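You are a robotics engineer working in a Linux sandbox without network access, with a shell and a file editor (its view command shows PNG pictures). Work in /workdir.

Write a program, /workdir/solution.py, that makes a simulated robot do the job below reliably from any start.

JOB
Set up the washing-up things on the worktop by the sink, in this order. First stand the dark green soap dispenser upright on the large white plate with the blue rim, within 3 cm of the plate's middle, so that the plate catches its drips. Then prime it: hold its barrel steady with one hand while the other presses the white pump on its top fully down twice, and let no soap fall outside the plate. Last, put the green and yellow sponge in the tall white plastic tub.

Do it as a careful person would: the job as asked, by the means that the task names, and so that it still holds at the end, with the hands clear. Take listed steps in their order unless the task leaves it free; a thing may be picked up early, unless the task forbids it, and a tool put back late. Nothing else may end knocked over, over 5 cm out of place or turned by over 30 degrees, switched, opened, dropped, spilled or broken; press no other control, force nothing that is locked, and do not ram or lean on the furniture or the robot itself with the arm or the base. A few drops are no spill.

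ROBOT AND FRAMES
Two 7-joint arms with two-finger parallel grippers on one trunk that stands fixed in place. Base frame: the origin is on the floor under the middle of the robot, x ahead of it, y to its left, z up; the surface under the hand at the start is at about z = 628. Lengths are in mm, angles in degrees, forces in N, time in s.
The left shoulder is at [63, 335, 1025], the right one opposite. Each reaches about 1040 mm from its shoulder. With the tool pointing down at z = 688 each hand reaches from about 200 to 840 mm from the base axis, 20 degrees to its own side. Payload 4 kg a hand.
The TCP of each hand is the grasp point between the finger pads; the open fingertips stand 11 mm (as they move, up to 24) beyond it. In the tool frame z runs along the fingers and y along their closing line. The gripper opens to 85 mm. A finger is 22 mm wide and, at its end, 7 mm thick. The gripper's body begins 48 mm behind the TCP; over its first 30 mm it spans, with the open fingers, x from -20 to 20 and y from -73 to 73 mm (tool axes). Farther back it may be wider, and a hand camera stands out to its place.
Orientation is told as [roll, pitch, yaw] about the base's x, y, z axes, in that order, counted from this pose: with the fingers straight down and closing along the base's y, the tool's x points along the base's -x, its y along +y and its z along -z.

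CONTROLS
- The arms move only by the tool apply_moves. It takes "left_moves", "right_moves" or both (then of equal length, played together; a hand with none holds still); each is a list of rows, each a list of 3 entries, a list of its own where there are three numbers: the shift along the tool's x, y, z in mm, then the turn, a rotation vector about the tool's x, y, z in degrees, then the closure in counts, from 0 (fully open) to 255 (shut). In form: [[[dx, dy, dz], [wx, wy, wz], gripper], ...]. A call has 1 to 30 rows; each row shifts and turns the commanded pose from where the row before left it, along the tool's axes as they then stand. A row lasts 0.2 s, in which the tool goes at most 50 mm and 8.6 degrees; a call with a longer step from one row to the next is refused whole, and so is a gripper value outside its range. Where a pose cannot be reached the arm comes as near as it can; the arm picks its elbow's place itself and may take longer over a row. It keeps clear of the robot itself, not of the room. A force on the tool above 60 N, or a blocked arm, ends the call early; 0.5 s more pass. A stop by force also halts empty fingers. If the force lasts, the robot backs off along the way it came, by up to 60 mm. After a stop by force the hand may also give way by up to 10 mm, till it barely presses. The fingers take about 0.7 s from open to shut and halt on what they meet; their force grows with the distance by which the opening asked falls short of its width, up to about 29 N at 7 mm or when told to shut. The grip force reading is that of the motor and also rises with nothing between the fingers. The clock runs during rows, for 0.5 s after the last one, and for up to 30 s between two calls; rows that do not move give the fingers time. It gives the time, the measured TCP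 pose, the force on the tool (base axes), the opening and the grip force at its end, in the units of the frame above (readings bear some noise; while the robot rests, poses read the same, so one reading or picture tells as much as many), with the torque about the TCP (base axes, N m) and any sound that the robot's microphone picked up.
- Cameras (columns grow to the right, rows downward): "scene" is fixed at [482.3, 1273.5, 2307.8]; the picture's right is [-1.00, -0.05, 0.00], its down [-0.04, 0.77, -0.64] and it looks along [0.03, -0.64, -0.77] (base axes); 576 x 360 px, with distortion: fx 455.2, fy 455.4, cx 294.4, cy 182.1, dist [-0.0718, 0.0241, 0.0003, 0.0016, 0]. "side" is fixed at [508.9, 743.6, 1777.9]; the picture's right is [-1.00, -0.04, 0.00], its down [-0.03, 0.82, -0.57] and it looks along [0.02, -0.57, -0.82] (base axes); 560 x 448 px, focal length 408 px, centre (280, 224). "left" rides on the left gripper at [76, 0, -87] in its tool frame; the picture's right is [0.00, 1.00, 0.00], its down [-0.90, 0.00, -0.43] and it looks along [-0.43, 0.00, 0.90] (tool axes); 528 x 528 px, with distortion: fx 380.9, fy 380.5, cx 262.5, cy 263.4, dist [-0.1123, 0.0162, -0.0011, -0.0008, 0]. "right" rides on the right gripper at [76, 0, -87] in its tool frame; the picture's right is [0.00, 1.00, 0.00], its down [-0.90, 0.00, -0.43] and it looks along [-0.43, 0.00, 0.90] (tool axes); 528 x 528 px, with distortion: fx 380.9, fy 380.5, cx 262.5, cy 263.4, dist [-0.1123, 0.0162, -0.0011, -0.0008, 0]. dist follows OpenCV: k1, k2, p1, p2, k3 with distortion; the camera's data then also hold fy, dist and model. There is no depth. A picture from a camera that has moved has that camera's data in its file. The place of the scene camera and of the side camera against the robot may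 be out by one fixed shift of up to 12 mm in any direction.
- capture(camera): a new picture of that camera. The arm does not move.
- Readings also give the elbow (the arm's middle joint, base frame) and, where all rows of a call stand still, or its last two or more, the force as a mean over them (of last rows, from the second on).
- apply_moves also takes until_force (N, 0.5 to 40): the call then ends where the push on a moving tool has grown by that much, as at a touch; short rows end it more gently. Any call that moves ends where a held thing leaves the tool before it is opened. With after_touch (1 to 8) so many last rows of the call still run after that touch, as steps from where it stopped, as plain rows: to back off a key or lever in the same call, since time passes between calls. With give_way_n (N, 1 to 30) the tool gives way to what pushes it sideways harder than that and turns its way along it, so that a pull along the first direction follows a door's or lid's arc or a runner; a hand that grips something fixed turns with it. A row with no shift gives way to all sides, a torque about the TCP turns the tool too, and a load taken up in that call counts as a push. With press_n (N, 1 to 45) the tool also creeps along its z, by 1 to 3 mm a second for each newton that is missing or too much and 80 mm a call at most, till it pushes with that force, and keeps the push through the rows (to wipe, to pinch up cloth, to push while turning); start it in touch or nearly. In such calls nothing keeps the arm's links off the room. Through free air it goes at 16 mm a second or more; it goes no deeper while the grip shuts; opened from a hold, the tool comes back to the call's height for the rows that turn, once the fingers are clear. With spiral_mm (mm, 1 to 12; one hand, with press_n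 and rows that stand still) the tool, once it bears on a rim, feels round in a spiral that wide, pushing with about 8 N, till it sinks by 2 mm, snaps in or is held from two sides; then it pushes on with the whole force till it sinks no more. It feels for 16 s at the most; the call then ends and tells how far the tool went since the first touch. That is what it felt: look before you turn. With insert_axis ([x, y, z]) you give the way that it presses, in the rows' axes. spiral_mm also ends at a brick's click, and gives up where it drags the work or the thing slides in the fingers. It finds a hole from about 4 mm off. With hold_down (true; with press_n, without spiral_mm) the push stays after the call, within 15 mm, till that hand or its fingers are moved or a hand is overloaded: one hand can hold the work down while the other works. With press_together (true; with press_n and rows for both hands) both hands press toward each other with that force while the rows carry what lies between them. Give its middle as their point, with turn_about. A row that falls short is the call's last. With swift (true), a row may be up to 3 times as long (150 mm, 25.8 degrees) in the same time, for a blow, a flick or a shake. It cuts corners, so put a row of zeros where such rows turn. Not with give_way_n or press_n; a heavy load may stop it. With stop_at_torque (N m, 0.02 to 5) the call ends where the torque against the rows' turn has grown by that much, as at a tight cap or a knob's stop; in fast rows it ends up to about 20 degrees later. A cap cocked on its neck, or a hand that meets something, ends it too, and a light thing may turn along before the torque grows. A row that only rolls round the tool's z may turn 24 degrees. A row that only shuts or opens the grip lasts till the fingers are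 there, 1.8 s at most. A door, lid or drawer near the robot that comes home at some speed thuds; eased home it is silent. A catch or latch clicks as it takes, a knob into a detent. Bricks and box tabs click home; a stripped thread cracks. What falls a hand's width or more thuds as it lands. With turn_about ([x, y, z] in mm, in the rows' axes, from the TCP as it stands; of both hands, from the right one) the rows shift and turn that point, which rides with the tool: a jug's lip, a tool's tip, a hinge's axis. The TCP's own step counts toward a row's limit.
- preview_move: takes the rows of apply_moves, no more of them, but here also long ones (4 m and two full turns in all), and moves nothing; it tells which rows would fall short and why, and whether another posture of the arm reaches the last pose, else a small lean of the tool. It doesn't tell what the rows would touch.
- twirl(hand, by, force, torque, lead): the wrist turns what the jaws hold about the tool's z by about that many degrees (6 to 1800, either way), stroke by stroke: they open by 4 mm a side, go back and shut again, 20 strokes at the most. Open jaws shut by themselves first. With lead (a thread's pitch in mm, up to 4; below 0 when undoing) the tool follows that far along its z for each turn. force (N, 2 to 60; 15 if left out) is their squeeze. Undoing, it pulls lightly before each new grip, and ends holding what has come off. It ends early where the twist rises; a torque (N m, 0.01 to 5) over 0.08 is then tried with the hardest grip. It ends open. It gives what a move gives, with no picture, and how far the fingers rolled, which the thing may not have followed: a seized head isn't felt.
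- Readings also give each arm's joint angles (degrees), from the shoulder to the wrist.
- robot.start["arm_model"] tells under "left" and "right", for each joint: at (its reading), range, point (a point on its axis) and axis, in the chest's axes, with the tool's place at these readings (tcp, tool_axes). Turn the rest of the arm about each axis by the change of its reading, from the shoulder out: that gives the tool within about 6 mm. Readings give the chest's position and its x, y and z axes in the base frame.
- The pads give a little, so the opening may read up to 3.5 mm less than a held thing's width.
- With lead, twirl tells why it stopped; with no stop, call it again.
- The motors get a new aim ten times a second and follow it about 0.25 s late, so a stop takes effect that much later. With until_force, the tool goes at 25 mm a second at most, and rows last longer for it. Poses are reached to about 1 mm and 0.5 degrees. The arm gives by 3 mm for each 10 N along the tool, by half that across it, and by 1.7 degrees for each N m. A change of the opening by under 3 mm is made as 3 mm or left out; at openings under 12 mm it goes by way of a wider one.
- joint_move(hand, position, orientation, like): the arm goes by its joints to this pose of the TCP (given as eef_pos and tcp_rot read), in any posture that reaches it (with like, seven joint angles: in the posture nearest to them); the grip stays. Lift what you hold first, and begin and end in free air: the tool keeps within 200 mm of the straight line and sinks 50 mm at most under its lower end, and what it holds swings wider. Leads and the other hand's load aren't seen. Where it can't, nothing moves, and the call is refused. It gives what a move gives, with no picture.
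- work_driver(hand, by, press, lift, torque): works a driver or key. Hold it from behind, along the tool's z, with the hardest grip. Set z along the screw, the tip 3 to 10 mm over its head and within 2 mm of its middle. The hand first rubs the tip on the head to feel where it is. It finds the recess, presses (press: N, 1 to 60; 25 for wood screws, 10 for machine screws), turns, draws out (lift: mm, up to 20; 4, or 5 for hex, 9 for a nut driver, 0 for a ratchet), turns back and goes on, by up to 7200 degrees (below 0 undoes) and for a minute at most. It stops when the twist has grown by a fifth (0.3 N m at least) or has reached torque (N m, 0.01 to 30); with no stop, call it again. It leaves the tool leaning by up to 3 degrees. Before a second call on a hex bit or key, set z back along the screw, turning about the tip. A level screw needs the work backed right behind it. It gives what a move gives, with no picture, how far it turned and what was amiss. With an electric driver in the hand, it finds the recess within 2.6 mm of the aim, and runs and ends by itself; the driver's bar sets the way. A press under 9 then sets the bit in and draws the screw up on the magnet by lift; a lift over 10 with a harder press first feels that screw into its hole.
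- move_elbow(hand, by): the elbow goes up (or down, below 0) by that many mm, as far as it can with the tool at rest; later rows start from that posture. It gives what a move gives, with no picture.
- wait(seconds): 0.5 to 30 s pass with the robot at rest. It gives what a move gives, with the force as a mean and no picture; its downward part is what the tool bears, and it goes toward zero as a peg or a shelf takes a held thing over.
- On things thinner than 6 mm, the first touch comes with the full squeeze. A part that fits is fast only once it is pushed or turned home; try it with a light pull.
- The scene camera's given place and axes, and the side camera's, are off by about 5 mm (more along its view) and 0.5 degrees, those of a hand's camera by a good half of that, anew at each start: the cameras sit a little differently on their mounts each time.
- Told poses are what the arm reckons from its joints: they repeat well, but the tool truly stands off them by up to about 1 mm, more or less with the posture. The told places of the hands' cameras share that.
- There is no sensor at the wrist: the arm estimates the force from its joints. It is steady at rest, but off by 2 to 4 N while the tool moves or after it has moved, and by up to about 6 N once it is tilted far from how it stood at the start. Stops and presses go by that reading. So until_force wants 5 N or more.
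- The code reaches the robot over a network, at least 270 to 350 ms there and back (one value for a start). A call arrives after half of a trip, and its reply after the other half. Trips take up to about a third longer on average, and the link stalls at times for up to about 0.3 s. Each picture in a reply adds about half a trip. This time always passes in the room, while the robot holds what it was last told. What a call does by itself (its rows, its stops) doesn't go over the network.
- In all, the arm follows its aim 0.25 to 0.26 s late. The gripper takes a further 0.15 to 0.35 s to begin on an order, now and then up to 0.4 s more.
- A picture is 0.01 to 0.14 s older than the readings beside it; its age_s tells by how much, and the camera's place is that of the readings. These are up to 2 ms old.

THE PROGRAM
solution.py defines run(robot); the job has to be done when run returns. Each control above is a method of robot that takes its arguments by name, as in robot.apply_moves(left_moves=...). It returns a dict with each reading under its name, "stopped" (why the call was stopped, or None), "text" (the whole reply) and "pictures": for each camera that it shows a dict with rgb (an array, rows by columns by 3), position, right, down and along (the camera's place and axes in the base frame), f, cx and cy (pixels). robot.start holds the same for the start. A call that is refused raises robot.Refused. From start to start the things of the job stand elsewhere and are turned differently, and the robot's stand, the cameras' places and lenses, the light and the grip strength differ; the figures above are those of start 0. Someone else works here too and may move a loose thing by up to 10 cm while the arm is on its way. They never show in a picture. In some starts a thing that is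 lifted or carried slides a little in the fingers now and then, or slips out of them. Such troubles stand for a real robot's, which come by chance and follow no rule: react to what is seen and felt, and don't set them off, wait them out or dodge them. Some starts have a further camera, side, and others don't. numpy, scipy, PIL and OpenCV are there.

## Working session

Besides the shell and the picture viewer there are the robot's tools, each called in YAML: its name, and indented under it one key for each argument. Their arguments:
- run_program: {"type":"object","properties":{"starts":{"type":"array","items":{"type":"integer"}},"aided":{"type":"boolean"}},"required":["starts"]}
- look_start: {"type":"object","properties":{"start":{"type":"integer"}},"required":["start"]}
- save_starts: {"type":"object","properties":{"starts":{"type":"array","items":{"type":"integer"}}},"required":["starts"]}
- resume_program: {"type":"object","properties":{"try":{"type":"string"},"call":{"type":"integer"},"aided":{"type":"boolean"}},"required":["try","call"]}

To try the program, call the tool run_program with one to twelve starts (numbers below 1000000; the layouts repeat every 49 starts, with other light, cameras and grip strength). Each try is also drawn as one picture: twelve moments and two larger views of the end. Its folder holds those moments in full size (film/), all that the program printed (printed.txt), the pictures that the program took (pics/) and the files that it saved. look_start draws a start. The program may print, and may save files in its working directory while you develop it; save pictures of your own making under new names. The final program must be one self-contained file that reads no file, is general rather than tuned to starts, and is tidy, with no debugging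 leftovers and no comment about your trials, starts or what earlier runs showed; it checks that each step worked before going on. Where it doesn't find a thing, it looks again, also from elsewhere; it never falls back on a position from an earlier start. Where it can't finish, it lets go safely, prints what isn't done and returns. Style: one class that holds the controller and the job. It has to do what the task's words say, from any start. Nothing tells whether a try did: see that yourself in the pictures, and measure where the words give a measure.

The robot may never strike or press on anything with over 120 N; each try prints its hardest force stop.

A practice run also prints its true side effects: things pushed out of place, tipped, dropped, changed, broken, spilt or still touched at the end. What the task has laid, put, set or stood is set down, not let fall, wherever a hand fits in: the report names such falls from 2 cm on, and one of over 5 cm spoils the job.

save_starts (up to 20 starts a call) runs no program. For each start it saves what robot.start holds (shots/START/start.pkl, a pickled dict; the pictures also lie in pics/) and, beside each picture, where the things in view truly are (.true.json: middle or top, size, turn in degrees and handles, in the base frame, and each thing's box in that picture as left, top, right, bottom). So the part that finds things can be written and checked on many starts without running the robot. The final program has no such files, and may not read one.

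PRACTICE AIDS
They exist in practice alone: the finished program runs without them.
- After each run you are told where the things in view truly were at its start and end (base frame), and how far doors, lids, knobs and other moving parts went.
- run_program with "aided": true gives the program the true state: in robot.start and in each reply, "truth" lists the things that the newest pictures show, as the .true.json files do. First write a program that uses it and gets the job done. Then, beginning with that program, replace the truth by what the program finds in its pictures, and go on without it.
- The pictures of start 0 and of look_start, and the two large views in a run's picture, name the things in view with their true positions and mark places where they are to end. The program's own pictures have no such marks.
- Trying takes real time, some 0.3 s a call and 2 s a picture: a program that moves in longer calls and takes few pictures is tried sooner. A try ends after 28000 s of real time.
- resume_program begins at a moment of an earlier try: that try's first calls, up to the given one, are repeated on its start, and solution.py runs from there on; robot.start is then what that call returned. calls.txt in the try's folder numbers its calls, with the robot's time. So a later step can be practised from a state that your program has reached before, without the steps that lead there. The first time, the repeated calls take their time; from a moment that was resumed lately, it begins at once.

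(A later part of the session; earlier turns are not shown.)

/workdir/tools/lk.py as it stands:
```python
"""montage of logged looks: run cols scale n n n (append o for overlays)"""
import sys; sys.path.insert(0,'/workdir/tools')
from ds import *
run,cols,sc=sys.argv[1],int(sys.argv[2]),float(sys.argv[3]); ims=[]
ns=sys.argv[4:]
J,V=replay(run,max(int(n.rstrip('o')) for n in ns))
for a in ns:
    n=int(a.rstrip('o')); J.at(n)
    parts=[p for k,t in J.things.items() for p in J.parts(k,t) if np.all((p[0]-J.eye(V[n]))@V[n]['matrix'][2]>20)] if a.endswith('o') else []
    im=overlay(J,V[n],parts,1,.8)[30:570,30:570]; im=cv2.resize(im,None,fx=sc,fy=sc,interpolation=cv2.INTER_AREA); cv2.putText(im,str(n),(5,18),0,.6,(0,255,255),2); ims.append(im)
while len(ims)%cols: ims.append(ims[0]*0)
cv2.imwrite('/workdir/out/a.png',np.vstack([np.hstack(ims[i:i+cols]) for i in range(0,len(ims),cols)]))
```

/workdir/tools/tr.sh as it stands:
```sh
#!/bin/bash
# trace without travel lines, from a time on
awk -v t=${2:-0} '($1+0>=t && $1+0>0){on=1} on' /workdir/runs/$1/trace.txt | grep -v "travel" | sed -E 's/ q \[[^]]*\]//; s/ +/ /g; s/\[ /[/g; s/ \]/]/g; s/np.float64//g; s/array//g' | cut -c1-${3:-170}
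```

run_program:
  starts: [282,276,291,266,288,254,270,250,284,244,260,292]

```text
start 282: the program ran to its end; ended at 379 s after 169 calls; force stops 0; side effects: none; picture: runs/024_start282/film.png
truly, at the start (base frame, mm): dish soap dispenser middle [815.0, -160.0, 875.0], turned -90.0 degrees; dinner plate middle [598.0, 563.0, 824.0], turned 90.0 degrees; soap pump middle [806.0, -160.0, 965.0], slid to -0.0 (shut 0.0, open 14.0); sponge middle [586.0, 295.0, 826.0]; white tub middle [802.0, 12.0, 875.0], turned 105.0 degrees; muddy lime middle [420.0, 192.0, 828.0], turned -90.0 degrees; muddy lime middle [470.0, 252.0, 829.0], turned -90.0 degrees; tall glass middle [700.0, 161.0, 868.0], turned -90.0 degrees; sink tap spout middle [742.0, -512.0, 1154.0], turned to 0.0 degrees (shut 0.0, open 60.0)
truly, at the end (base frame, mm): dish soap dispenser middle [585.0, 553.0, 879.0], turned 131.0 degrees; dinner plate middle [598.0, 563.0, 824.0], turned 90.0 degrees; soap pump middle [592.0, 560.0, 969.0], slid to -0.0 (shut 0.0, open 14.0); sponge middle [805.0, 14.0, 861.0]; white tub middle [802.0, 15.0, 875.0], turned 107.0 degrees; bag of chayote middle [797.0, -71.0, 1234.0], turned -93.0 degrees; bag of lemons middle [794.0, -251.0, 1236.0], turned -91.0 degrees; opened fish sauce bottle cap middle [770.0, 660.0, 1004.0], turned -90.0 degrees; rice bowl middle [815.0, -282.0, 842.0], turned -90.0 degrees; dish brush middle [400.0, 560.0, 830.0], turned -85.0 degrees; opened fish sauce bottle middle [770.0, 660.0, 910.0], turned -90.0 degrees; tall glass middle [700.0, 161.0, 868.0], turned -90.0 degrees; noodle bowl middle [660.0, -193.0, 668.0], turned -90.0 degrees; mung bean jar lid middle [760.0, 780.0, 915.0],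 turned -90.0 degrees; sink tap spout middle [742.0, -512.0, 1154.0], turned to 0.0 degrees (shut 0.0, open 60.0); mung bean jar middle [760.0, 780.0, 865.0], turned -90.0 degrees
truly, parts that move: soap pump slides from 0 (shut) to 14 (open) mm: -0 at the start, -0 to 14 on the way, -0 at the end; sink tap spout turns from 0 (shut) to 60 (open) degrees: 0 at the start, 0 to 0 on the way, 0 at the end; sink tap lever turns from 0 (shut) to 40 (open) degrees: -0 at the start, -0 to -0 on the way, -0 at the end; top window-side drawer slides from 0 (shut) to 360 (open) mm: -0 at the start, -0 to -0 on the way, -0 at the end; tomato ketchup bottle flip lid turns from 0 (shut) to 150 (open) degrees: -0 at the start, -0 to -0 on the way, -0 at the end
Setback: the right hand did not get through (stopped in row 1 (right hand): the arm was blocked; the commanded pose is now the measured one).
Stroke 1: the pump went down by 13.6 mm, to its stop.
Stroke 2: the pump went down by 13.2 mm, to its stop.
Done: the primed dispenser stands 15 mm from the plate's middle, and the sponge is in the tub.

start 276: the program ran to its end; ended at 369 s after 170 calls; force stops 0; side effects: none; picture: runs/024_start276/film.png
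truly, at the start (base frame, mm): dish soap dispenser middle [819.0, -215.0, 875.0], turned -70.0 degrees; dinner plate middle [613.0, 265.0, 824.0], turned -86.0 degrees; soap pump middle [810.0, -218.0, 965.0], slid to -0.0 (shut 0.0, open 14.0); sponge middle [394.0, 167.0, 826.0]; white tub middle [810.0, -44.0, 875.0], turned -90.0 degrees; muddy lime middle [470.0, 27.0, 829.0], turned -90.0 degrees; muddy lime middle [420.0, -33.0, 828.0], turned -90.0 degrees; bag of chayote middle [795.0, -120.0, 1234.0], turned -90.0 degrees; bag of lemons middle [794.0, -298.0, 1236.0], turned -90.0 degrees; dish brush middle [400.0, 510.0, 830.0], turned -85.0 degrees; tall glass middle [700.0, -64.0, 868.0], turned -90.0 degrees
truly, at the end (base frame, mm): dish soap dispenser middle [612.0, 267.0, 879.0], turned 104.0 degrees; dinner plate middle [613.0, 265.0, 824.0], turned -86.0 degrees; soap pump middle [621.0, 269.0, 969.0], slid to -0.0 (shut 0.0, open 14.0); sponge middle [813.0, -45.0, 861.0]; white tub middle [810.0, -44.0, 875.0], turned -90.0 degrees; tall glass middle [700.0, -64.0, 868.0], turned -90.0 degrees; bag of chayote middle [797.0, -120.0, 1234.0], turned -94.0 degrees; bag of lemons middle [794.0, -299.0, 1236.0], turned -90.0 degrees; muddy lime middle [420.0, -33.0, 828.0], turned -90.0 degrees; rice bowl middle [815.0, -332.0, 842.0], turned -90.0 degrees; muddy lime middle [470.0, 27.0, 829.0], turned -90.0 degrees; noodle bowl middle [660.0, -243.0, 668.0], turned -90.0 degrees; rice bowl middle [490.0, -222.0, 656.0], turned -90.0 degrees; sink tap spout middle [742.0, -562.0, 1154.0], turned to 0.0 degrees (shut 0.0, open 60.0); dish brush middle [400.0, 510.0, 830.0], turned -85.0 degrees; opened fish sauce bottle cap middle [770.0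, 610.0, 1004.0], turned -90.0 degrees
truly, parts that move: soap pump slides from 0 (shut) to 14 (open) mm: -0 at the start, -0 to 14 on the way, -0 at the end; sink tap spout turns from 0 (shut) to 60 (open) degrees: 0 at the start, 0 to 0 on the way, 0 at the end; sink tap lever turns from 0 (shut) to 40 (open) degrees: -0 at the start, -0 to -0 on the way, -0 at the end; top window-side drawer slides from 0 (shut) to 360 (open) mm: -0 at the start, -0 to -0 on the way, -0 at the end
Setback: the dispenser is no longer where it was.
Stroke 1: the pump went down by 14.3 mm, to its stop.
Stroke 2: the pump went down by 14.7 mm, to its stop.
Done: the primed dispenser stands 2 mm from the plate's middle, and the sponge is in the tub.

start 291: the program ran to its end; ended at 345 s after 156 calls; force stops 0; side effects: none; picture: runs/024_start291/film.png
truly, at the start (base frame, mm): dish soap dispenser middle [772.0, -501.0, 875.0], turned 145.0 degrees; dinner plate middle [587.0, 191.0, 824.0], turned 126.0 degrees; soap pump middle [777.0, -493.0, 965.0], slid to -0.0 (shut 0.0, open 14.0); sponge middle [296.0, 83.0, 826.0]; white tub middle [714.0, -91.0, 875.0], turned 2.0 degrees; bag of chayote middle [745.0, -170.0, 1234.0], turned -90.0 degrees; muddy lime middle [372.0, 10.0, 829.0], turned -90.0 degrees; tall glass middle [602.0, -81.0, 868.0], turned -90.0 degrees; muddy lime middle [322.0, -50.0, 828.0], turned -90.0 degrees
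truly, at the end (base frame, mm): dish soap dispenser middle [589.0, 194.0, 879.0], turned 177.0 degrees; dinner plate middle [587.0, 191.0, 824.0], turned 127.0 degrees; soap pump middle [589.0, 203.0, 969.0], slid to -0.0 (shut 0.0, open 14.0); sponge middle [714.0, -89.0, 861.0]; white tub middle [714.0, -88.0, 875.0], turned 2.0 degrees; bag of lemons middle [744.0, -348.0, 1236.0], turned -90.0 degrees; bag of chayote middle [745.0, -170.0, 1234.0], turned -90.0 degrees; tall glass middle [602.0, -81.0, 868.0], turned -90.0 degrees; rice bowl middle [760.0, -385.0, 842.0], turned -64.0 degrees; sink tap spout middle [692.0, -612.0, 1154.0], turned to 0.0 degrees (shut 0.0, open 60.0); noodle bowl middle [610.0, -293.0, 668.0], turned -90.0 degrees; muddy lime middle [322.0, -50.0, 828.0], turned -90.0 degrees; rice bowl middle [440.0, -272.0, 656.0], turned -90.0 degrees; muddy lime middle [372.0, 10.0, 829.0], turned -90.0 degrees; opened fish sauce bottle cap middle [720.0, 560.0, 1004.0], turned -90.0 degrees; sink tap lever middle [787.0, -614.0, 883.0], turned to -0.0 degrees (shut 0.0, open 40.0)
truly, parts that move: soap pump slides from 0 (shut) to 14 (open) mm: -0 at the start, -0 to 14 on the way, -0 at the end; sink tap spout turns from 0 (shut) to 60 (open) degrees: 0 at the start, 0 to 0 on the way, 0 at the end; sink tap lever turns from 0 (shut) to 40 (open) degrees: -0 at the start, -0 to -0 on the way, -0 at the end; top window-side drawer slides from 0 (shut) to 360 (open) mm: -0 at the start, -0 to -0 on the way, -0 at the end
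Stroke 1: the pump went down by 14.9 mm, to its stop.
Stroke 2: the pump went down by 15.5 mm, to its stop.
Done: the primed dispenser stands 4 mm from the plate's middle, and the sponge is in the tub.

start 266: the program ran to its end; ended at 300 s after 142 calls; force stops 0; side effects: none; picture: runs/024_start266/film.png
truly, at the start (base frame, mm): dish soap dispenser middle [832.0, -96.0, 875.0], turned 151.0 degrees; dinner plate middle [755.0, 411.0, 824.0], turned 160.0 degrees; soap pump middle [837.0, -88.0, 965.0], slid to -0.0 (shut 0.0, open 14.0); sponge middle [486.0, 372.0, 826.0]; white tub middle [805.0, 181.0, 875.0], turned -90.0 degrees; muddy lime middle [420.0, 201.0, 828.0], turned -90.0 degrees; muddy lime middle [470.0, 261.0, 829.0], turned -90.0 degrees; sink tap spout middle [742.0, -512.0, 1154.0], turned to 0.0 degrees (shut 0.0, open 60.0); dish brush middle [400.0, 560.0, 830.0], turned -85.0 degrees
truly, at the end (base frame, mm): dish soap dispenser middle [755.0, 412.0, 879.0], turned -171.0 degrees; dinner plate middle [755.0, 411.0, 824.0], turned 160.0 degrees; soap pump middle [753.0, 421.0, 969.0], slid to -0.0 (shut 0.0, open 14.0); sponge middle [815.0, 181.0, 861.0]; white tub middle [805.0, 181.0, 875.0], turned -90.0 degrees; opened fish sauce bottle cap middle [770.0, 660.0, 1004.0], turned -90.0 degrees; opened fish sauce bottle middle [770.0, 660.0, 910.0], turned -90.0 degrees; tall glass middle [700.0, 170.0, 868.0], turned -90.0 degrees; muddy lime middle [470.0, 261.0, 829.0], turned -90.0 degrees; mung bean jar lid middle [760.0, 780.0, 915.0], turned -90.0 degrees; sink tap spout middle [742.0, -512.0, 1154.0], turned to 0.0 degrees (shut 0.0, open 60.0)
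truly, parts that move: soap pump slides from 0 (shut) to 14 (open) mm: -0 at the start, -0 to 14 on the way, -0 at the end; sink tap spout turns from 0 (shut) to 60 (open) degrees: 0 at the start, 0 to 0 on the way, 0 at the end; sink tap lever turns from 0 (shut) to 40 (open) degrees: -0 at the start, -0 to -0 on the way, -0 at the end; top window-side drawer slides from 0 (shut) to 360 (open) mm: -0 at the start, -0 to -0 on the way, -0 at the end
Setback: the right hand did not get through (stopped in row 8 (right hand): the arm was blocked; the commanded pose is now the measured one).
Stroke 1: the pump went down by 13.3 mm, to its stop.
Stroke 2: the pump went down by 12.1 mm, to its stop.
Done: the primed dispenser stands 2 mm from the plate's middle, and the sponge is in the tub.

start 288: the program ran to its end; ended at 364 s after 167 calls; force stops 0; side effects: none; picture: runs/024_start288/film.png
truly, at the start (base frame, mm): dish soap dispenser middle [804.0, -139.0, 875.0], turned 139.0 degrees; dinner plate middle [764.0, 386.0, 824.0], turned -52.0 degrees; soap pump middle [810.0, -132.0, 965.0], slid to -0.0 (shut 0.0, open 14.0); sponge middle [385.0, 190.0, 826.0]; white tub middle [784.0, 119.0, 875.0], turned -1.0 degrees; bag of chayote middle [795.0, -120.0, 1234.0], turned -90.0 degrees; muddy lime middle [420.0, 40.0, 828.0], turned -90.0 degrees; bag of lemons middle [794.0, -298.0, 1236.0], turned -90.0 degrees; muddy lime middle [470.0, 100.0, 829.0], turned -90.0 degrees; tall glass middle [700.0, 9.0, 868.0], turned -90.0 degrees
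truly, at the end (base frame, mm): dish soap dispenser middle [762.0, 388.0, 879.0], turned 166.0 degrees; dinner plate middle [764.0, 386.0, 824.0], turned -52.0 degrees; soap pump middle [764.0, 397.0, 969.0], slid to -0.0 (shut 0.0, open 14.0); sponge middle [782.0, 120.0, 861.0]; white tub middle [784.0, 119.0, 875.0], turned -1.0 degrees; opened fish sauce bottle cap middle [770.0, 610.0, 1004.0], turned -90.0 degrees; opened fish sauce bottle middle [770.0, 610.0, 910.0], turned -90.0 degrees; mung bean jar lid middle [760.0, 730.0, 915.0], turned -90.0 degrees
truly, parts that move: soap pump slides from 0 (shut) to 14 (open) mm: -0 at the start, -0 to 14 on the way, -0 at the end; sink tap spout turns from 0 (shut) to 60 (open) degrees: 0 at the start, 0 to 0 on the way, 0 at the end; sink tap lever turns from 0 (shut) to 40 (open) degrees: -0 at the start, -0 to -0 on the way, -0 at the end; top window-side drawer slides from 0 (shut) to 360 (open) mm: -0 at the start, -0 to -0 on the way, -0 at the end; tomato ketchup bottle flip lid turns from 0 (shut) to 150 (open) degrees: -0 at the start, -0 to -0 on the way, -0 at the end
Setback: the right hand did not get through (stopped in row 1 (right hand): the arm was blocked; the commanded pose is now the measured one).
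Setback: the dispenser is no longer where it was.
Stroke 1: the pump went down by 14.1 mm, to its stop.
Stroke 2: the pump went down by 14.6 mm, to its stop.
Done: the primed dispenser stands 2 mm from the plate's middle, and the sponge is in the tub.

start 254: the program ran to its end; ended at 301 s after 141 calls; force stops 0; side effects: none; picture: runs/024_start254/film.png
truly, at the start (base frame, mm): dish soap dispenser middle [810.0, -211.0, 875.0], turned 69.0 degrees; dinner plate middle [685.0, 349.0, 824.0], turned -125.0 degrees; soap pump middle [819.0, -214.0, 965.0], slid to -0.0 (shut 0.0, open 14.0); sponge middle [339.0, 244.0, 826.0]; white tub middle [742.0, -62.0, 875.0], turned -16.0 degrees; muddy lime middle [420.0, 124.0, 828.0], turned -90.0 degrees; muddy lime middle [470.0, 184.0, 829.0], turned -90.0 degrees; tall glass middle [700.0, 93.0, 868.0], turned -90.0 degrees; dish brush middle [400.0, 460.0, 830.0], turned -85.0 degrees
truly, at the end (base frame, mm): dish soap dispenser middle [684.0, 349.0, 879.0], turned 79.0 degrees; dinner plate middle [685.0, 349.0, 824.0], turned -125.0 degrees; soap pump middle [693.0, 347.0, 969.0], slid to -0.0 (shut 0.0, open 14.0); sponge middle [743.0, -64.0, 861.0]; white tub middle [743.0, -61.0, 875.0], turned -15.0 degrees; bag of lemons middle [794.0, -348.0, 1236.0], turned -90.0 degrees; bag of chayote middle [795.0, -170.0, 1234.0], turned -90.0 degrees; opened fish sauce bottle cap middle [770.0, 560.0, 1004.0], turned -90.0 degrees; rice bowl middle [815.0, -382.0, 842.0], turned -90.0 degrees; opened fish sauce bottle middle [770.0, 560.0, 910.0], turned -90.0 degrees; noodle bowl middle [660.0, -293.0, 668.0], turned -90.0 degrees; tall glass middle [700.0, 93.0,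 868.0], turned -90.0 degrees; muddy lime middle [470.0, 184.0, 829.0], turned -90.0 degrees; sink tap spout middle [742.0, -612.0, 1154.0], turned to 0.0 degrees (shut 0.0, open 60.0); rice bowl middle [490.0, -272.0, 656.0], turned -90.0 degrees; dish brush middle [400.0, 460.0, 830.0], turned -85.0 degrees
truly, parts that move: soap pump slides from 0 (shut) to 14 (open) mm: -0 at the start, -0 to 14 on the way, -0 at the end; sink tap spout turns from 0 (shut) to 60 (open) degrees: 0 at the start, 0 to 0 on the way, 0 at the end; sink tap lever turns from 0 (shut) to 40 (open) degrees: -0 at the start, -0 to -0 on the way, -0 at the end; top window-side drawer slides from 0 (shut) to 360 (open) mm: -0 at the start, -0 to -0 on the way, -0 at the end; tomato ketchup bottle flip lid turns from 0 (shut) to 150 (open) degrees: -0 at the start, -0 to -0 on the way, -0 at the end
Stroke 1: the pump went down by 13.5 mm, to its stop.
Stroke 2: the pump went down by 13.9 mm, to its stop.
Done: the primed dispenser stands 1 mm from the plate's middle, and the sponge is in the tub.

start 270: the program ran to its end; ended at 340 s after 149 calls; force stops 0; side effects: none; picture: runs/024_start270/film.png
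truly, at the start (base frame, mm): dish soap dispenser middle [765.0, -136.0, 875.0], turned 167.0 degrees; dinner plate middle [524.0, 444.0, 824.0], turned -180.0 degrees; soap pump middle [767.0, -127.0, 965.0], slid to -0.0 (shut 0.0, open 14.0); sponge middle [302.0, 281.0, 826.0]; white tub middle [702.0, 28.0, 875.0], turned 169.0 degrees; bag of chayote middle [745.0, -120.0, 1234.0], turned -90.0 degrees; bag of lemons middle [744.0, -298.0, 1236.0], turned -90.0 degrees; muddy lime middle [370.0, 174.0, 828.0], turned -90.0 degrees; muddy lime middle [420.0, 234.0, 829.0], turned -90.0 degrees
truly, at the end (base frame, mm): dish soap dispenser middle [517.0, 447.0, 879.0], turned -154.0 degrees; dinner plate middle [524.0, 444.0, 824.0], turned -180.0 degrees; soap pump middle [513.0, 455.0, 969.0], slid to -0.0 (shut 0.0, open 14.0); sponge middle [700.0, 33.0, 861.0]; white tub middle [702.0, 28.0, 875.0], turned 169.0 degrees; opened fish sauce bottle cap middle [720.0, 610.0, 1004.0], turned -90.0 degrees; dish brush middle [350.0, 510.0, 830.0], turned -85.0 degrees; muddy lime middle [420.0, 234.0, 829.0], turned -90.0 degrees; opened fish sauce bottle middle [720.0, 610.0, 910.0], turned -90.0 degrees; bag of lemons middle [744.0, -298.0, 1236.0], turned -90.0 degrees; muddy lime middle [370.0, 174.0, 828.0], turned -90.0 degrees; sink tap spout middle [692.0, -562.0, 1154.0], turned to 0.0 degrees (shut 0.0, open 60.0); tall glass middle [650.0, 143.0, 868.0], turned -90.0 degrees; mung bean jar lid middle [710.0, 730.0, 915.0], turned -90.0 degrees
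truly, parts that move: soap pump slides from 0 (shut) to 14 (open) mm: -0 at the start, -0 to 14 on the way, -0 at the end; sink tap spout turns from 0 (shut) to 60 (open) degrees: 0 at the start, 0 to 0 on the way, 0 at the end; sink tap lever turns from 0 (shut) to 40 (open) degrees: -0 at the start, -0 to -0 on the way, -0 at the end; tomato ketchup bottle flip lid turns from 0 (shut) to 150 (open) degrees: -0 at the start, -0 to -0 on the way, -0 at the end; top window-side drawer slides from 0 (shut) to 360 (open) mm: -0 at the start, -0 to -0 on the way, -0 at the end
Setback: the dispenser is no longer where it was.
Stroke 1: the pump went down by 14.4 mm, to its stop.
Stroke 2: the pump went down by 15.5 mm, to its stop.
Done: the primed dispenser stands 7 mm from the plate's middle, and the sponge is in the tub.

start 250: the program ran to its end; ended at 283 s after 131 calls; force stops 0; side effects: none; picture: runs/024_start250/film.png
truly, at the start (base frame, mm): dish soap dispenser middle [838.0, -295.0, 875.0], turned 170.0 degrees; dinner plate middle [570.0, 435.0, 824.0], turned -90.0 degrees; soap pump middle [840.0, -286.0, 965.0], slid to -0.0 (shut 0.0, open 14.0); sponge middle [377.0, 441.0, 826.0]; white tub middle [793.0, 351.0, 875.0], turned 38.0 degrees; muddy lime middle [420.0, 235.0, 828.0], turned -90.0 degrees; muddy lime middle [470.0, 295.0, 829.0], turned -90.0 degrees; sink tap spout middle [742.0, -412.0, 1154.0], turned to 0.0 degrees (shut 0.0, open 60.0)
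truly, at the end (base frame, mm): dish soap dispenser middle [572.0, 436.0, 879.0], turned -134.0 degrees; dinner plate middle [570.0, 435.0, 824.0], turned -90.0 degrees; soap pump middle [565.0, 443.0, 969.0], slid to -0.0 (shut 0.0, open 14.0); sponge middle [794.0, 351.0, 861.0]; white tub middle [793.0, 351.0, 875.0], turned 38.0 degrees; muddy lime middle [470.0, 295.0, 829.0], turned -90.0 degrees; muddy lime middle [420.0, 235.0, 828.0], turned -90.0 degrees; dish brush middle [400.0, 660.0, 830.0], turned -85.0 degrees; tall glass middle [700.0, 204.0, 868.0], turned -90.0 degrees; sink tap spout middle [742.0, -412.0, 1154.0], turned to 0.0 degrees (shut 0.0, open 60.0); opened fish sauce bottle cap middle [770.0, 760.0, 1004.0], turned -90.0 degrees
truly, parts that move: soap pump slides from 0 (shut) to 14 (open) mm: -0 at the start, -0 to 14 on the way, -0 at the end; sink tap spout turns from 0 (shut) to 60 (open) degrees: 0 at the start, 0 to 0 on the way, 0 at the end; sink tap lever turns from 0 (shut) to 40 (open) degrees: -0 at the start, -0 to -0 on the way, -0 at the end; top window-side drawer slides from 0 (shut) to 360 (open) mm: -0 at the start, -0 to -0 on the way, -0 at the end; middle window handle turns from 0 (shut) to 90 (open) degrees: 0 at the start, 0 to 0 on the way, 0 at the end
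Stroke 1: the pump went down by 13.8 mm, to its stop.
Stroke 2: the pump went down by 13.6 mm, to its stop.
Done: the primed dispenser stands 2 mm from the plate's middle, and the sponge is in the tub.

start 284: the program ran to its end; ended at 321 s after 149 calls; force stops 0; side effects: none; picture: runs/024_start284/film.png
truly, at the start (base frame, mm): dish soap dispenser middle [767.0, -102.0, 875.0], turned 41.0 degrees; dinner plate middle [558.0, 520.0, 824.0], turned 2.0 degrees; soap pump middle [773.0, -109.0, 965.0], slid to -0.0 (shut 0.0, open 14.0); sponge middle [515.0, 223.0, 826.0]; white tub middle [758.0, 283.0, 875.0], turned 114.0 degrees; sink tap spout middle [692.0, -512.0, 1154.0], turned to 0.0 degrees (shut 0.0, open 60.0); muddy lime middle [370.0, 139.0, 828.0], turned -90.0 degrees; muddy lime middle [420.0, 199.0, 829.0], turned -90.0 degrees; sink tap lever middle [787.0, -514.0, 883.0], turned to -0.0 degrees (shut 0.0, open 40.0); bag of lemons middle [744.0, -248.0, 1236.0], turned -90.0 degrees
truly, at the end (base frame, mm): dish soap dispenser middle [559.0, 522.0, 879.0], turned 115.0 degrees; dinner plate middle [558.0, 520.0, 824.0], turned 2.0 degrees; soap pump middle [567.0, 526.0, 969.0], slid to -0.0 (shut 0.0, open 14.0); sponge middle [756.0, 282.0, 861.0]; white tub middle [758.0, 283.0, 875.0], turned 114.0 degrees; opened fish sauce bottle cap middle [720.0, 660.0, 1004.0], turned -90.0 degrees; dish brush middle [350.0, 560.0, 830.0], turned -85.0 degrees; opened fish sauce bottle middle [720.0, 660.0, 910.0], turned -90.0 degrees; sink tap spout middle [692.0, -512.0, 1154.0], turned to 0.0 degrees (shut 0.0, open 60.0); mung bean jar lid middle [710.0, 780.0, 915.0], turned -90.0 degrees;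 bag of lemons middle [744.0, -248.0, 1236.0], turned -90.0 degrees; muddy lime middle [420.0, 199.0, 829.0], turned -90.0 degrees; mung bean jar middle [710.0, 780.0, 865.0], turned -90.0 degrees
truly, parts that move: soap pump slides from 0 (shut) to 14 (open) mm: -0 at the start, -0 to 14 on the way, -0 at the end; sink tap spout turns from 0 (shut) to 60 (open) degrees: 0 at the start, 0 to 0 on the way, 0 at the end; sink tap lever turns from 0 (shut) to 40 (open) degrees: -0 at the start, -0 to -0 on the way, -0 at the end; top window-side drawer slides from 0 (shut) to 360 (open) mm: -0 at the start, -0 to -0 on the way, -0 at the end; tomato ketchup bottle flip lid turns from 0 (shut) to 150 (open) degrees: -0 at the start, -0 to -0 on the way, -0 at the end
Stroke 1: the pump went down by 14.2 mm, to its stop.
Stroke 2: the pump went down by 14.7 mm, to its stop.
Done: the primed dispenser stands 3 mm from the plate's middle, and the sponge is in the tub.

start 244: the program ran to its end; ended at 269 s after 132 calls; force stops 0; side effects: none; picture: runs/024_start244/film.png
truly, at the start (base frame, mm): dish soap dispenser middle [788.0, -107.0, 875.0], turned -178.0 degrees; dinner plate middle [520.0, 397.0, 824.0], turned -90.0 degrees; soap pump middle [788.0, -98.0, 965.0], slid to -0.0 (shut 0.0, open 14.0); sponge middle [513.0, 200.0, 826.0]; white tub middle [713.0, 295.0, 875.0], turned -27.0 degrees; muddy lime middle [420.0, 257.0, 829.0], turned -90.0 degrees; muddy lime middle [370.0, 197.0, 828.0], turned -90.0 degrees; sink tap spout middle [692.0, -512.0, 1154.0], turned to 0.0 degrees (shut 0.0, open 60.0); tall glass middle [650.0, 166.0, 868.0], turned -90.0 degrees; dish brush middle [350.0, 560.0, 830.0], turned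 -85.0 degrees
truly, at the end (base frame, mm): dish soap dispenser middle [521.0, 397.0, 879.0], turned -146.0 degrees; dinner plate middle [520.0, 397.0, 824.0], turned -90.0 degrees; soap pump middle [516.0, 404.0, 969.0], slid to -0.0 (shut 0.0, open 14.0); sponge middle [719.0, 295.0, 862.0]; white tub middle [713.0, 295.0, 875.0], turned -27.0 degrees; muddy lime middle [420.0, 257.0, 829.0], turned -90.0 degrees; dish brush middle [350.0, 560.0, 830.0], turned -85.0 degrees; muddy lime middle [370.0, 197.0, 828.0], turned -90.0 degrees; opened fish sauce bottle cap middle [720.0, 660.0, 1004.0], turned -90.0 degrees; sink tap spout middle [692.0, -512.0, 1154.0], turned to 0.0 degrees (shut 0.0, open 60.0); tall glass middle [650.0, 166.0, 868.0], turned -90.0 degrees; bag of lemons middle [744.0, -248.0, 1236.0], turned -90.0 degrees; opened fish sauce bottle middle [720.0, 660.0, 910.0], turned -90.0 degrees
truly, parts that move: soap pump slides from 0 (shut) to 14 (open) mm: -0 at the start, -0 to 14 on the way, -0 at the end; sink tap spout turns from 0 (shut) to 60 (open) degrees: 0 at the start, 0 to 0 on the way, 0 at the end; sink tap lever turns from 0 (shut) to 40 (open) degrees: -0 at the start, -0 to -0 on the way, -0 at the end; top window-side drawer slides from 0 (shut) to 360 (open) mm: -0 at the start, -0 to -0 on the way, -0 at the end
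Stroke 1: the pump went down by 13.9 mm, to its stop.
Stroke 2: the pump went down by 14.3 mm, to its stop.
Done: the primed dispenser stands 1 mm from the plate's middle, and the sponge is in the tub.

start 260: the program ran to its end; ended at 329 s after 148 calls; force stops 0; side effects: none; picture: runs/024_start260/film.png
truly, at the start (base frame, mm): dish soap dispenser middle [781.0, -231.0, 875.0], turned -28.0 degrees; dinner plate middle [717.0, 268.0, 824.0], turned 113.0 degrees; soap pump middle [777.0, -239.0, 965.0], slid to -0.0 (shut 0.0, open 14.0); sponge middle [307.0, 80.0, 826.0]; white tub middle [755.0, -28.0, 875.0], turned -90.0 degrees; muddy lime middle [420.0, 52.0, 829.0], turned -90.0 degrees; muddy lime middle [370.0, -8.0, 828.0], turned -90.0 degrees; tall glass middle [650.0, -39.0, 868.0], turned -90.0 degrees; bag of chayote middle [745.0, -170.0, 1234.0], turned -90.0 degrees
truly, at the end (base frame, mm): dish soap dispenser middle [720.0, 273.0, 879.0], turned 117.0 degrees; dinner plate middle [717.0, 268.0, 824.0], turned 113.0 degrees; soap pump middle [728.0, 277.0, 969.0], slid to -0.0 (shut 0.0, open 14.0); sponge middle [762.0, -36.0, 861.0]; white tub middle [755.0, -28.0, 875.0], turned -90.0 degrees; opened fish sauce bottle cap middle [720.0, 560.0, 1004.0], turned -90.0 degrees; opened fish sauce bottle middle [720.0, 560.0, 910.0], turned -90.0 degrees; bag of lemons middle [744.0, -348.0, 1236.0], turned -90.0 degrees; tall glass middle [650.0, -39.0, 868.0], turned -90.0 degrees; muddy lime middle [370.0, -8.0, 828.0], turned -90.0 degrees; bag of chayote middle [745.0, -170.0, 1234.0], turned -90.0 degrees
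truly, parts that move: soap pump slides from 0 (shut) to 14 (open) mm: -0 at the start, -0 to 14 on the way, -0 at the end; sink tap spout turns from 0 (shut) to 60 (open) degrees: 0 at the start, 0 to 0 on the way, 0 at the end; sink tap lever turns from 0 (shut) to 40 (open) degrees: -0 at the start, -0 to -0 on the way, -0 at the end; top window-side drawer slides from 0 (shut) to 360 (open) mm: -0 at the start, -0 to -0 on the way, -0 at the end
Stroke 1: the pump went down by 14.2 mm, to its stop.
Stroke 2: the pump went down by 13.9 mm, to its stop.
Done: the primed dispenser stands 6 mm from the plate's middle, and the sponge is in the tub.

start 292: the program ran to its end; ended at 308 s after 145 calls; force stops 0; side effects: none; picture: runs/024_start292/film.png
truly, at the start (base frame, mm): dish soap dispenser middle [769.0, -135.0, 875.0], turned 0.0 degrees; dinner plate middle [520.0, 400.0, 824.0], turned -90.0 degrees; soap pump middle [769.0, -145.0, 965.0], slid to -0.0 (shut 0.0, open 14.0); sponge middle [349.0, 103.0, 826.0]; white tub middle [745.0, 351.0, 875.0], turned -146.0 degrees; muddy lime middle [370.0, 200.0, 828.0], turned -90.0 degrees; muddy lime middle [420.0, 260.0, 829.0], turned -90.0 degrees; bag of chayote middle [745.0, -120.0, 1234.0], turned -90.0 degrees; bag of lemons middle [744.0, -298.0, 1236.0], turned -90.0 degrees; tall glass middle [650.0, 169.0, 868.0], turned -90.0 degrees; dish brush middle [350.0, 510.0, 830.0], turned -85.0 degrees
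truly, at the end (base frame, mm): dish soap dispenser middle [519.0, 399.0, 879.0], turned 110.0 degrees; dinner plate middle [520.0, 400.0, 824.0], turned -90.0 degrees; soap pump middle [528.0, 402.0, 969.0], slid to -0.0 (shut 0.0, open 14.0); sponge middle [745.0, 350.0, 861.0]; white tub middle [745.0, 351.0, 875.0], turned -146.0 degrees; muddy lime middle [420.0, 260.0, 829.0], turned -90.0 degrees; dish brush middle [350.0, 510.0, 830.0], turned -85.0 degrees; opened fish sauce bottle cap middle [720.0, 610.0, 1004.0], turned -90.0 degrees; muddy lime middle [370.0, 200.0, 828.0], turned -90.0 degrees; tall glass middle [650.0, 169.0, 868.0], turned -90.0 degrees; bag of lemons middle [744.0, -298.0, 1236.0], turned -90.0 degrees; opened fish sauce bottle middle [720.0, 610.0, 910.0], turned -90.0 degrees; sink tap spout middle [692.0, -562.0, 1154.0], turned to 0.0 degrees (shut 0.0, open 60.0)
truly, parts that move: soap pump slides from 0 (shut) to 14 (open) mm: -0 at the start, -0 to 14 on the way, -0 at the end; sink tap spout turns from 0 (shut) to 60 (open) degrees: 0 at the start, 0 to 0 on the way, 0 at the end; sink tap lever turns from 0 (shut) to 40 (open) degrees: -0 at the start, -0 to -0 on the way, -0 at the end; top window-side drawer slides from 0 (shut) to 360 (open) mm: -0 at the start, -0 to -0 on the way, -0 at the end
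Stroke 1: the pump went down by 14.0 mm, to its stop.
Stroke 2: the pump went down by 13.8 mm, to its stop.
Done: the primed dispenser stands 1 mm from the plate's middle, and the sponge is in the tub.
```

```bash
cd /workdir; tools/tr.sh 024_start266 72 165 | sed -n 1,48p | cut -c1-165
```

```text
73.2 lower_onto_plate/carry/slide r [572.7 181.7 929.7 34.9 70.8] F [5.4, 1.3, -4.1] g 73.1 21.6 
75.2 lower_onto_plate/carry/slide r [626.1 274.2 928.6 39.7 70.6] F [4.6, 2.8, -4.1] g 73.1 21.5 
77.0 lower_onto_plate/carry/slide r [708. 365.9 923.3 44.8 69.9] F [4.7, 1.4, -4.3] g 73.1 21.8 
look 11 left
 find plate True [755.5 411.9 810.] [0.91] 
look 12 right
 slip [-0.2 -0.7 -0.6] 0.85 hang 65.1 True
81.4 <genexpr>/lower_onto_plate/slide r [728.5 385.9 884.7 45.4 69.1] F [5.9, 3.6, -2.2] g 73.1 21.7 
84.2 <genexpr>/lower_onto_plate/slide l [704.9 407.8 1146.4 6.7 14.9] F [-0.2, -0.6, -0.2] g 85.1 0.1 
87.2 <genexpr>/lower_onto_plate/slide r [754.9 412.1 882.5 44.8 69.4] F [5.2, 2.2, -2.0] g 73.1 22.6 stopped in row 8 (right hand): the arm was blocked; the commande
RECOVER the right hand did not get through (stopped in row 8 (right hand): the arm was blocked; the commanded pose is now the measured one) stand_dispenser/<genexpr>
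89.1 put_down/set_down/slide r [755.3 412.6 882.5 44.8 69.8] F [4.8, 1.4, -1.7] g 73.1 22.5 stopped in row 5 (right hand): the force on the tool changed by as much a
90.6 put_down/set_down/slide r [755. 411.7 882.6 44.9 69.6] F [5.3, 2.4, -0.7] g 73.1 21.6 stopped in row 4 (right hand): the force on the tool changed by as much as
91.6 recover/let_go/set_gap l [704.9 407.8 1146.5 6.7 14.9] F [-0.2, -0.6, -0.1] g 85.1 0.0 
93.0 recover/let_go/set_gap r [755.1 411.9 883. 44.9 69.2] F [5.5, 2.0, -0.1] g 85.1 0.1 
95.5 recover/back_off/slide r [698.1 355.4 882.6 44.9 69.2] F [4.1, 3.6, -0.3] g 85.1 0.2 
look 13 left
 find plate True [755.4 412.1 810.] [0.93] 
 on plate (([754. , 413.3, 818.]), 0.73, 99)
look 14 left
 find plate True [755.1 412.4 810.] [0.93] 
 on plate (([753.9, 413.2, 818.]), 0.72, 99)
look 15 right
 find dispenser True [756.1 412.6 818.] [0.84, 0.84] (60, ([0., 0., 1.]))
132.1 hold_barrel/grip_barrel/slide r [755.6 412.3 882.1 47.9 69.7] F [4.2, 2.5, -1.3] g 85.1 0.0 
134.0 grip_barrel/take_hold/set_gap r [755.8 412. 883.2 48. 69.8] F [4.1, 2.8, -1.6] g 73.1 21.7 
136.1 run/prime/set_gap l [704.8 407.1 1146.6 6.2 15.1] F [-1.5, -1.1, 0.8] g 0.0 17.9 
143.9 run/prime/slide l [755.1 411.7 1018.5 0.1 19.9] F [-0.5, -0.8, 1.1] g 0.0 17.5 
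146.7 prime/press_pump/nudge l [754.7 411.8 1001.1 0.1 20.3] F [-2.2, -1.9, 8.4] g 0.0 12.4 
147.7 prime/press_pump/nudge l [754.6 411.8 999.8 0.1 20.4] F [-3.3, -1.8, 10.3] g 0.0 12.1 
148.8 prime/press_pump/nudge l [754.4 411.8 998.3 0.1 20.5] F [-3.5, -1.9, 11.9] g 0.0 12.3 
149.8 prime/press_pump/nudge l [754.5 411.7 997.1 0.1 20.5] F [-3.8, -2.1, 13.9] g 0.0 12.0 
150.8 prime/press_pump/nudge l [754.5 411.5 995.6 0.1 20.6] F [-4.2, -2.0, 15.5] g 0.0 12.1 
151.8 prime/press_pump/nudge l [754.3 411.8 994.6 0. 20.7] F [-5.8, -2.4, 17.3] g 0.0 11.8 
152.8 prime/press_pump/nudge l [754.4 411.6 993.2 0. 20.8] F [-6.8, -1.9, 19.1] g 0.0 12.2 
153.8 prime/press_pump/nudge l [754.6 411.6 991.7 0. 20.8] F [-7.9, -2.0, 20.7] g 0.0 12.3 
154.8 prime/press_pump/nudge l [754.5 411.7 990.6 0. 21.] F [-5.9, -2.1, 22.3] g 0.0 12.5 
155.8 prime/press_pump/nudge l [754.4 411.7 990.2 0. 21.2] F [-7.9, -1.9, 25.5] g 0.0 11.6 
158.8 prime/press_pump/nudge l [755.8 412.5 1017.5 0.1 19.9] F [-1.8, -1.0, -1.1] g 0.0 18.1 
161.1 run/prime/press_pump l [755.7 412.4 1017.4 0.1 19.9] F [-1.9, -1.0, -1.1] g 0.0 17.6 
163.9 prime/press_pump/nudge l [755.2 411.9 1000.7 0.1 20.3] F [-4.2, -0.4, 9.1] g 0.0 11.9 
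164.9 prime/press_pump/nudge l [755.1 412. 999.7 0.1 20.4] F [-4.8, -0.7, 10.5] g 0.0 12.3 
165.9 prime/press_pump/nudge l [755.3 412.1 998.1 0.1 20.5] F [-5.3, -0.9, 12.8] g 0.0 12.0 
166.9 prime/press_pump/nudge l [755.3 411.9 996.8 0.1 20.5] F [-5.0, -0.8, 14.5] g 0.0 11.8 
167.9 prime/press_pump/nudge l [755.2 412.1 995.4 0. 20.6] F [-5.5, -0.7, 16.4] g 0.0 12.3 
168.9 prime/press_pump/nudge l [755.1 412. 994. 0. 20.9] F [-5.0, -0.7, 18.1] g 0.0 12.1 
169.9 prime/press_pump/nudge l [754.8 411.9 992.6 0. 21.] F [-5.6, -1.0, 20.3] g 0.0 12.0 
170.9 prime/press_pump/nudge l [755. 411.8 991.8 0. 21.] F [-5.6, -1.4, 21.3] g 0.0 12.0 
```

```bash
cd /workdir; tools/tr.sh 024_start282 80 150 | sed -n 1,22p; echo ....; tools/tr.sh 024_start288 78 150 | sed -n 1,30p; echo ....; tools/tr.sh 024_start291 45 150 | sed -n 1,22p; grep "find bowl" runs/024_start291/trace.txt
```

```text
80.3 lower_onto_plate/carry/slide r [571. 367.8 942.4 46.6 78.4] F [-3.6, 1.1, -4.6] g 72.4 36.6 
82.3 lower_onto_plate/carry/slide r [547.2 486.9 926.9 57.1 80.2] F [-2.6, -1.0, -5.0] g 72.4 35.9 
look 11 left
 find plate True [597.3 565. 810.] [0.94] 
look 12 right
 slip [4.3 2.6 7.7] 0.65 hang 68.3 True
87.2 <genexpr>/lower_onto_plate/slide r [564.4 516.2 897.4 57. 80.] F [-2.5, 1.8, -3.7] g 72.4 35.6 
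90.1 <genexpr>/lower_onto_plate/slide l [551. 545.5 1146.4 23.2 15.] F [-1.4, 1.5, 1.1] g 85.3 0.0 
92.8 <genexpr>/lower_onto_plate/slide r [585.9 549.2 885.9 56.9 79.9] F [-3.1, -2.3, -1.9] g 72.4 36.3 
95.7 <genexpr>/lower_onto_plate/slide l [550.9 545.5 1146.5 23.2 15.] F [-1.3, 1.5, 1.1] g 85.3 0.0 
97.4 <genexpr>/lower_onto_plate/slide r [586.5 549.7 886.2 56.8 79.5] F [-2.5, -0.7, -3.7] g 72.4 35.5 stopped in row 1 (right hand): the arm was bloc
RECOVER the right hand did not get through (stopped in row 1 (right hand): the arm was blocked; the commanded pose is now the measured one) stand_disp
99.3 put_down/set_down/slide r [587.1 550.4 885.7 56.9 79.8] F [-3.9, 1.3, -3.4] g 72.4 35.9 stopped in row 5 (right hand): the force on the tool chan
101.1 put_down/set_down/slide r [586.6 550.3 885.7 56.9 79.7] F [-3.7, 1.5, -2.2] g 72.4 35.4 stopped in row 4 (right hand): the force on the tool cha
102.1 recover/let_go/set_gap l [550.9 545.5 1146.5 23.2 15.] F [-1.2, 1.4, 1.1] g 85.3 0.1 
104.4 recover/let_go/set_gap r [587.5 549. 884.8 57. 79.4] F [-2.3, 1.6, -1.7] g 85.3 0.1 
106.8 recover/back_off/slide r [543.8 481.8 885. 56.9 79.3] F [-3.6, 1.3, -0.6] g 85.3 0.0 
look 13 left
 find plate True [596.9 565.2 810.] [0.95] 
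 on plate (([586.9, 551.1, 818.]), 0.7, -95)
look 14 left
 find plate True [597. 565.1 810.] [0.95] 
....
79.2 lower_onto_plate/carry/slide r [677.6 267.7 931.3 42.1 69.6] F [1.3, -0.1, -6.0] g 72.8 22.8 
80.9 lower_onto_plate/carry/slide r [725. 349.4 928.5 45.1 69.7] F [1.2, 1.4, -5.7] g 72.8 23.3 
look 12 left
 find plate True [761.9 386. 810.] [0.91] 
look 13 right
 slip [1. 6.3 4.3] 0.84 hang 67.6 True
86.0 <genexpr>/lower_onto_plate/slide r [737.2 360.8 899.4 45.1 69.7] F [1.1, 0.4, -4.6] g 72.8 22.2 
88.8 <genexpr>/lower_onto_plate/slide l [712.7 382.7 1146.1 4.2 15.1] F [0.3, 0.8, 0.7] g 85.2 0.0 
91.3 <genexpr>/lower_onto_plate/slide r [760.8 384.7 884.8 45.1 69.4] F [1.2, -0.7, -2.9] g 72.8 22.9 
94.2 <genexpr>/lower_onto_plate/slide l [712.7 382.6 1146.1 4.2 15.1] F [0.4, 0.9, 0.7] g 85.2 0.1 
95.8 <genexpr>/lower_onto_plate/slide r [761.2 386.4 884.6 44.6 69.8] F [1.9, 0.5, -2.5] g 72.8 22.9 stopped in row 1 (right hand): the arm was blocke
RECOVER the right hand did not get through (stopped in row 1 (right hand): the arm was blocked; the commanded pose is now the measured one) stand_disp
97.6 put_down/set_down/slide r [761.6 386.6 884.6 44.6 70.1] F [1.8, 0.6, -2.9] g 72.8 22.3 stopped in row 5 (right hand): the force on the tool chang
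99.2 put_down/set_down/slide r [761.3 386. 884.6 44.7 70.1] F [2.3, 1.7, -2.3] g 72.8 22.6 stopped in row 4 (right hand): the force on the tool change
100.2 recover/let_go/set_gap l [712.7 382.7 1146.1 4.2 15.1] F [0.3, 1.0, 1.2] g 85.2 0.0 
102.6 recover/let_go/set_gap r [761.2 386.2 880.7 44.7 69.6] F [0.3, 2.3, -0.7] g 85.2 0.0 
104.9 recover/back_off/slide r [703.8 329.4 880.8 44.6 69.7] F [1.5, 1.9, -1.7] g 85.2 0.0 
look 14 left
 find plate True [762.1 386.3 810.] [0.94] 
 on plate (([761.3, 387.3, 818.]), 0.7, 76)
look 15 left
 find plate True [761.7 386.5 810.] [0.94] 
 on plate (([760.7, 387.1, 818.]), 0.71, 73)
look 16 right
 find dispenser True [785.7 413.1 818.] [0.6, 0.62] (94, ([0., 0., 1.]))
RECOVER the dispenser is no longer where it was prime/hold_barrel/grip_barrel
140.8 recover/let_go/set_gap l [711. 382.6 1146.6 4.2 14.9] F [0.0, 0.5, -0.7] g 85.2 0.0 
141.8 recover/let_go/set_gap r [707.9 334.5 881.6 45. 69.9] F [0.3, 0.2, -1.2] g 85.2 0.1 
look 17 left
 find plate True [761.6 386. 810.] [0.86] 
....
look 9 left
 find plate True [587.1 192.3 810.] [0.96] 
 on plate None
look 10 right
 find dispenser True [774.2 -502. 814.] [0.77, 0.81] (68, ([0., 0., 1.]))
63.4 stand_dispenser/grip_barrel/slide r [769.3 -499.1 880.9 -36. 79.7] F [-1.5, -2.9, 0.6] g 85.1 0.1 
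65.5 grip_barrel/take_hold/set_gap r [769.4 -498.8 881.4 -35.9 79.7] F [-1.6, -2.6, 0.7] g 73.1 40.3 
67.6 stand_dispenser/lift_dispenser/slide r [769.4 -498.8 897.4 -35.8 79.7] F [-2.5, -2.9, -2.8] g 73.1 39.9 
look 11 right
 slip [0.2 2.3 -1.3] 0.84 hang 68.5 True
71.9 lower_onto_plate/carry/slide r [666.8 -461.5 913. -35.4 82.2] F [-2.7, -3.5, -3.4] g 73.1 40.0 
73.9 lower_onto_plate/carry/slide r [583.6 -358.6 923.4 -31.7 81.5] F [-2.5, -3.1, -4.0] g 73.1 40.5 
76.1 lower_onto_plate/carry/slide r [519.5 -226.4 928.1 -26. 79.4] F [-1.7, -3.3, -3.6] g 73.1 40.0 
78.2 lower_onto_plate/carry/slide r [489.2 -100.2 930.2 -15. 78.4] F [-3.6, -3.5, -3.5] g 73.1 40.1 
80.0 lower_onto_plate/carry/slide r [522.6 -2.3 929.8 4.4 79.1] F [-3.9, -2.2, -3.0] g 73.1 40.0 
81.8 lower_onto_plate/carry/slide r [554.5 94.6 929.3 22.7 79.4] F [-4.7, -2.1, -2.9] g 73.1 40.5 
84.4 lower_onto_plate/carry/slide r [586.9 192.8 928.8 42.1 80.2] F [-5.0, -2.1, -2.9] g 73.1 40.2 
look 12 left
 find plate True [587.1 192. 810.] [0.78] 
look 13 right
 slip [0.9 6.4 -0.] 0.81 hang 67.9 True
89.3 lower_onto_plate/set_down/slide r [586.7 192.4 901.4 42.1 80.2] F [-4.1, -2.3, -3.0] g 73.1 40.8 
  find bowl True [ 766.4 -381.   814. ] [0.76] 
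```

```bash
cd /workdir; ls runs/024_start291/ runs/024_start291/film | head -70 | tr '\n' ' '; python tools/lk.py 024_start291 3 0.9 6o 10o 11o; tools/tr.sh 024_start266 170 165 | sed -n 1,5p; grep -l "" runs/*_start{46,144,193}/trace.txt 2>/dev/null | while read f; do echo $f; grep -m1 "grip_barrel/take_hold" $f | cut -c1-110; done
```

```text
runs/024_start291/: calls.txt film film.png look01.pkl look02.pkl look03.pkl look04.pkl look05.pkl look06.pkl look07.pkl look08.pkl look09.pkl look10.pkl look11.pkl look12.pkl look13.pkl look14.pkl look15.pkl look16.pkl look17.pkl look18.pkl look19.pkl look20.pkl look21.pkl look22.pkl look23.pkl look24.pkl look25.pkl look26.pkl look27.pkl look28.pkl look29.pkl look30.pkl look31.pkl look32.pkl look33.pkl look34.pkl look35.pkl pics printed.txt solution.py trace.txt  runs/024_start291/film: 00_0s.png 01_23s.png 02_55s.png 03_78s.png 04_99s.png 05_119s.png 06_148s.png 07_175s.png 08_209s.png 09_246s.png 10_309s.png 11_345s.png 170.9 prime/press_pump/nudge l [755. 411.8 991.8 0. 21.] F [-5.6, -1.4, 21.3] g 0.0 12.0 
171.9 prime/press_pump/nudge l [755.1 411.8 990.5 0. 21.1] F [-6.6, -0.8, 23.6] g 0.0 12.0 
172.9 prime/press_pump/nudge l [755.1 411.8 990.3 0. 21.2] F [-8.0, -1.3, 27.2] g 0.0 12.1 
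175.9 prime/press_pump/nudge l [755.1 411.8 1017.2 0.1 20.] F [-0.6, -1.9, -1.0] g 0.0 17.9 
178.2 run/prime/press_pump l [755.1 411.8 1017. 0.1 19.9] F [-0.6, -1.9, -1.0] g 0.0 17.7 
runs/011_start144/trace.txt
62.5 grip_barrel/take_hold/set_gap r [ 770.  -499.7  882.7  -40.    80.3] F [-0.5, -1.3, -1.7] g 72.8 26.0 q [
runs/013_start193/trace.txt
runs/015_start193/trace.txt
66.1 grip_barrel/take_hold/set_gap r [ 770.2 -499.8  883.1  -41.8   80.2] F [2.8, -3.4, -0.7] g 72.8 34.4 q [ 
```

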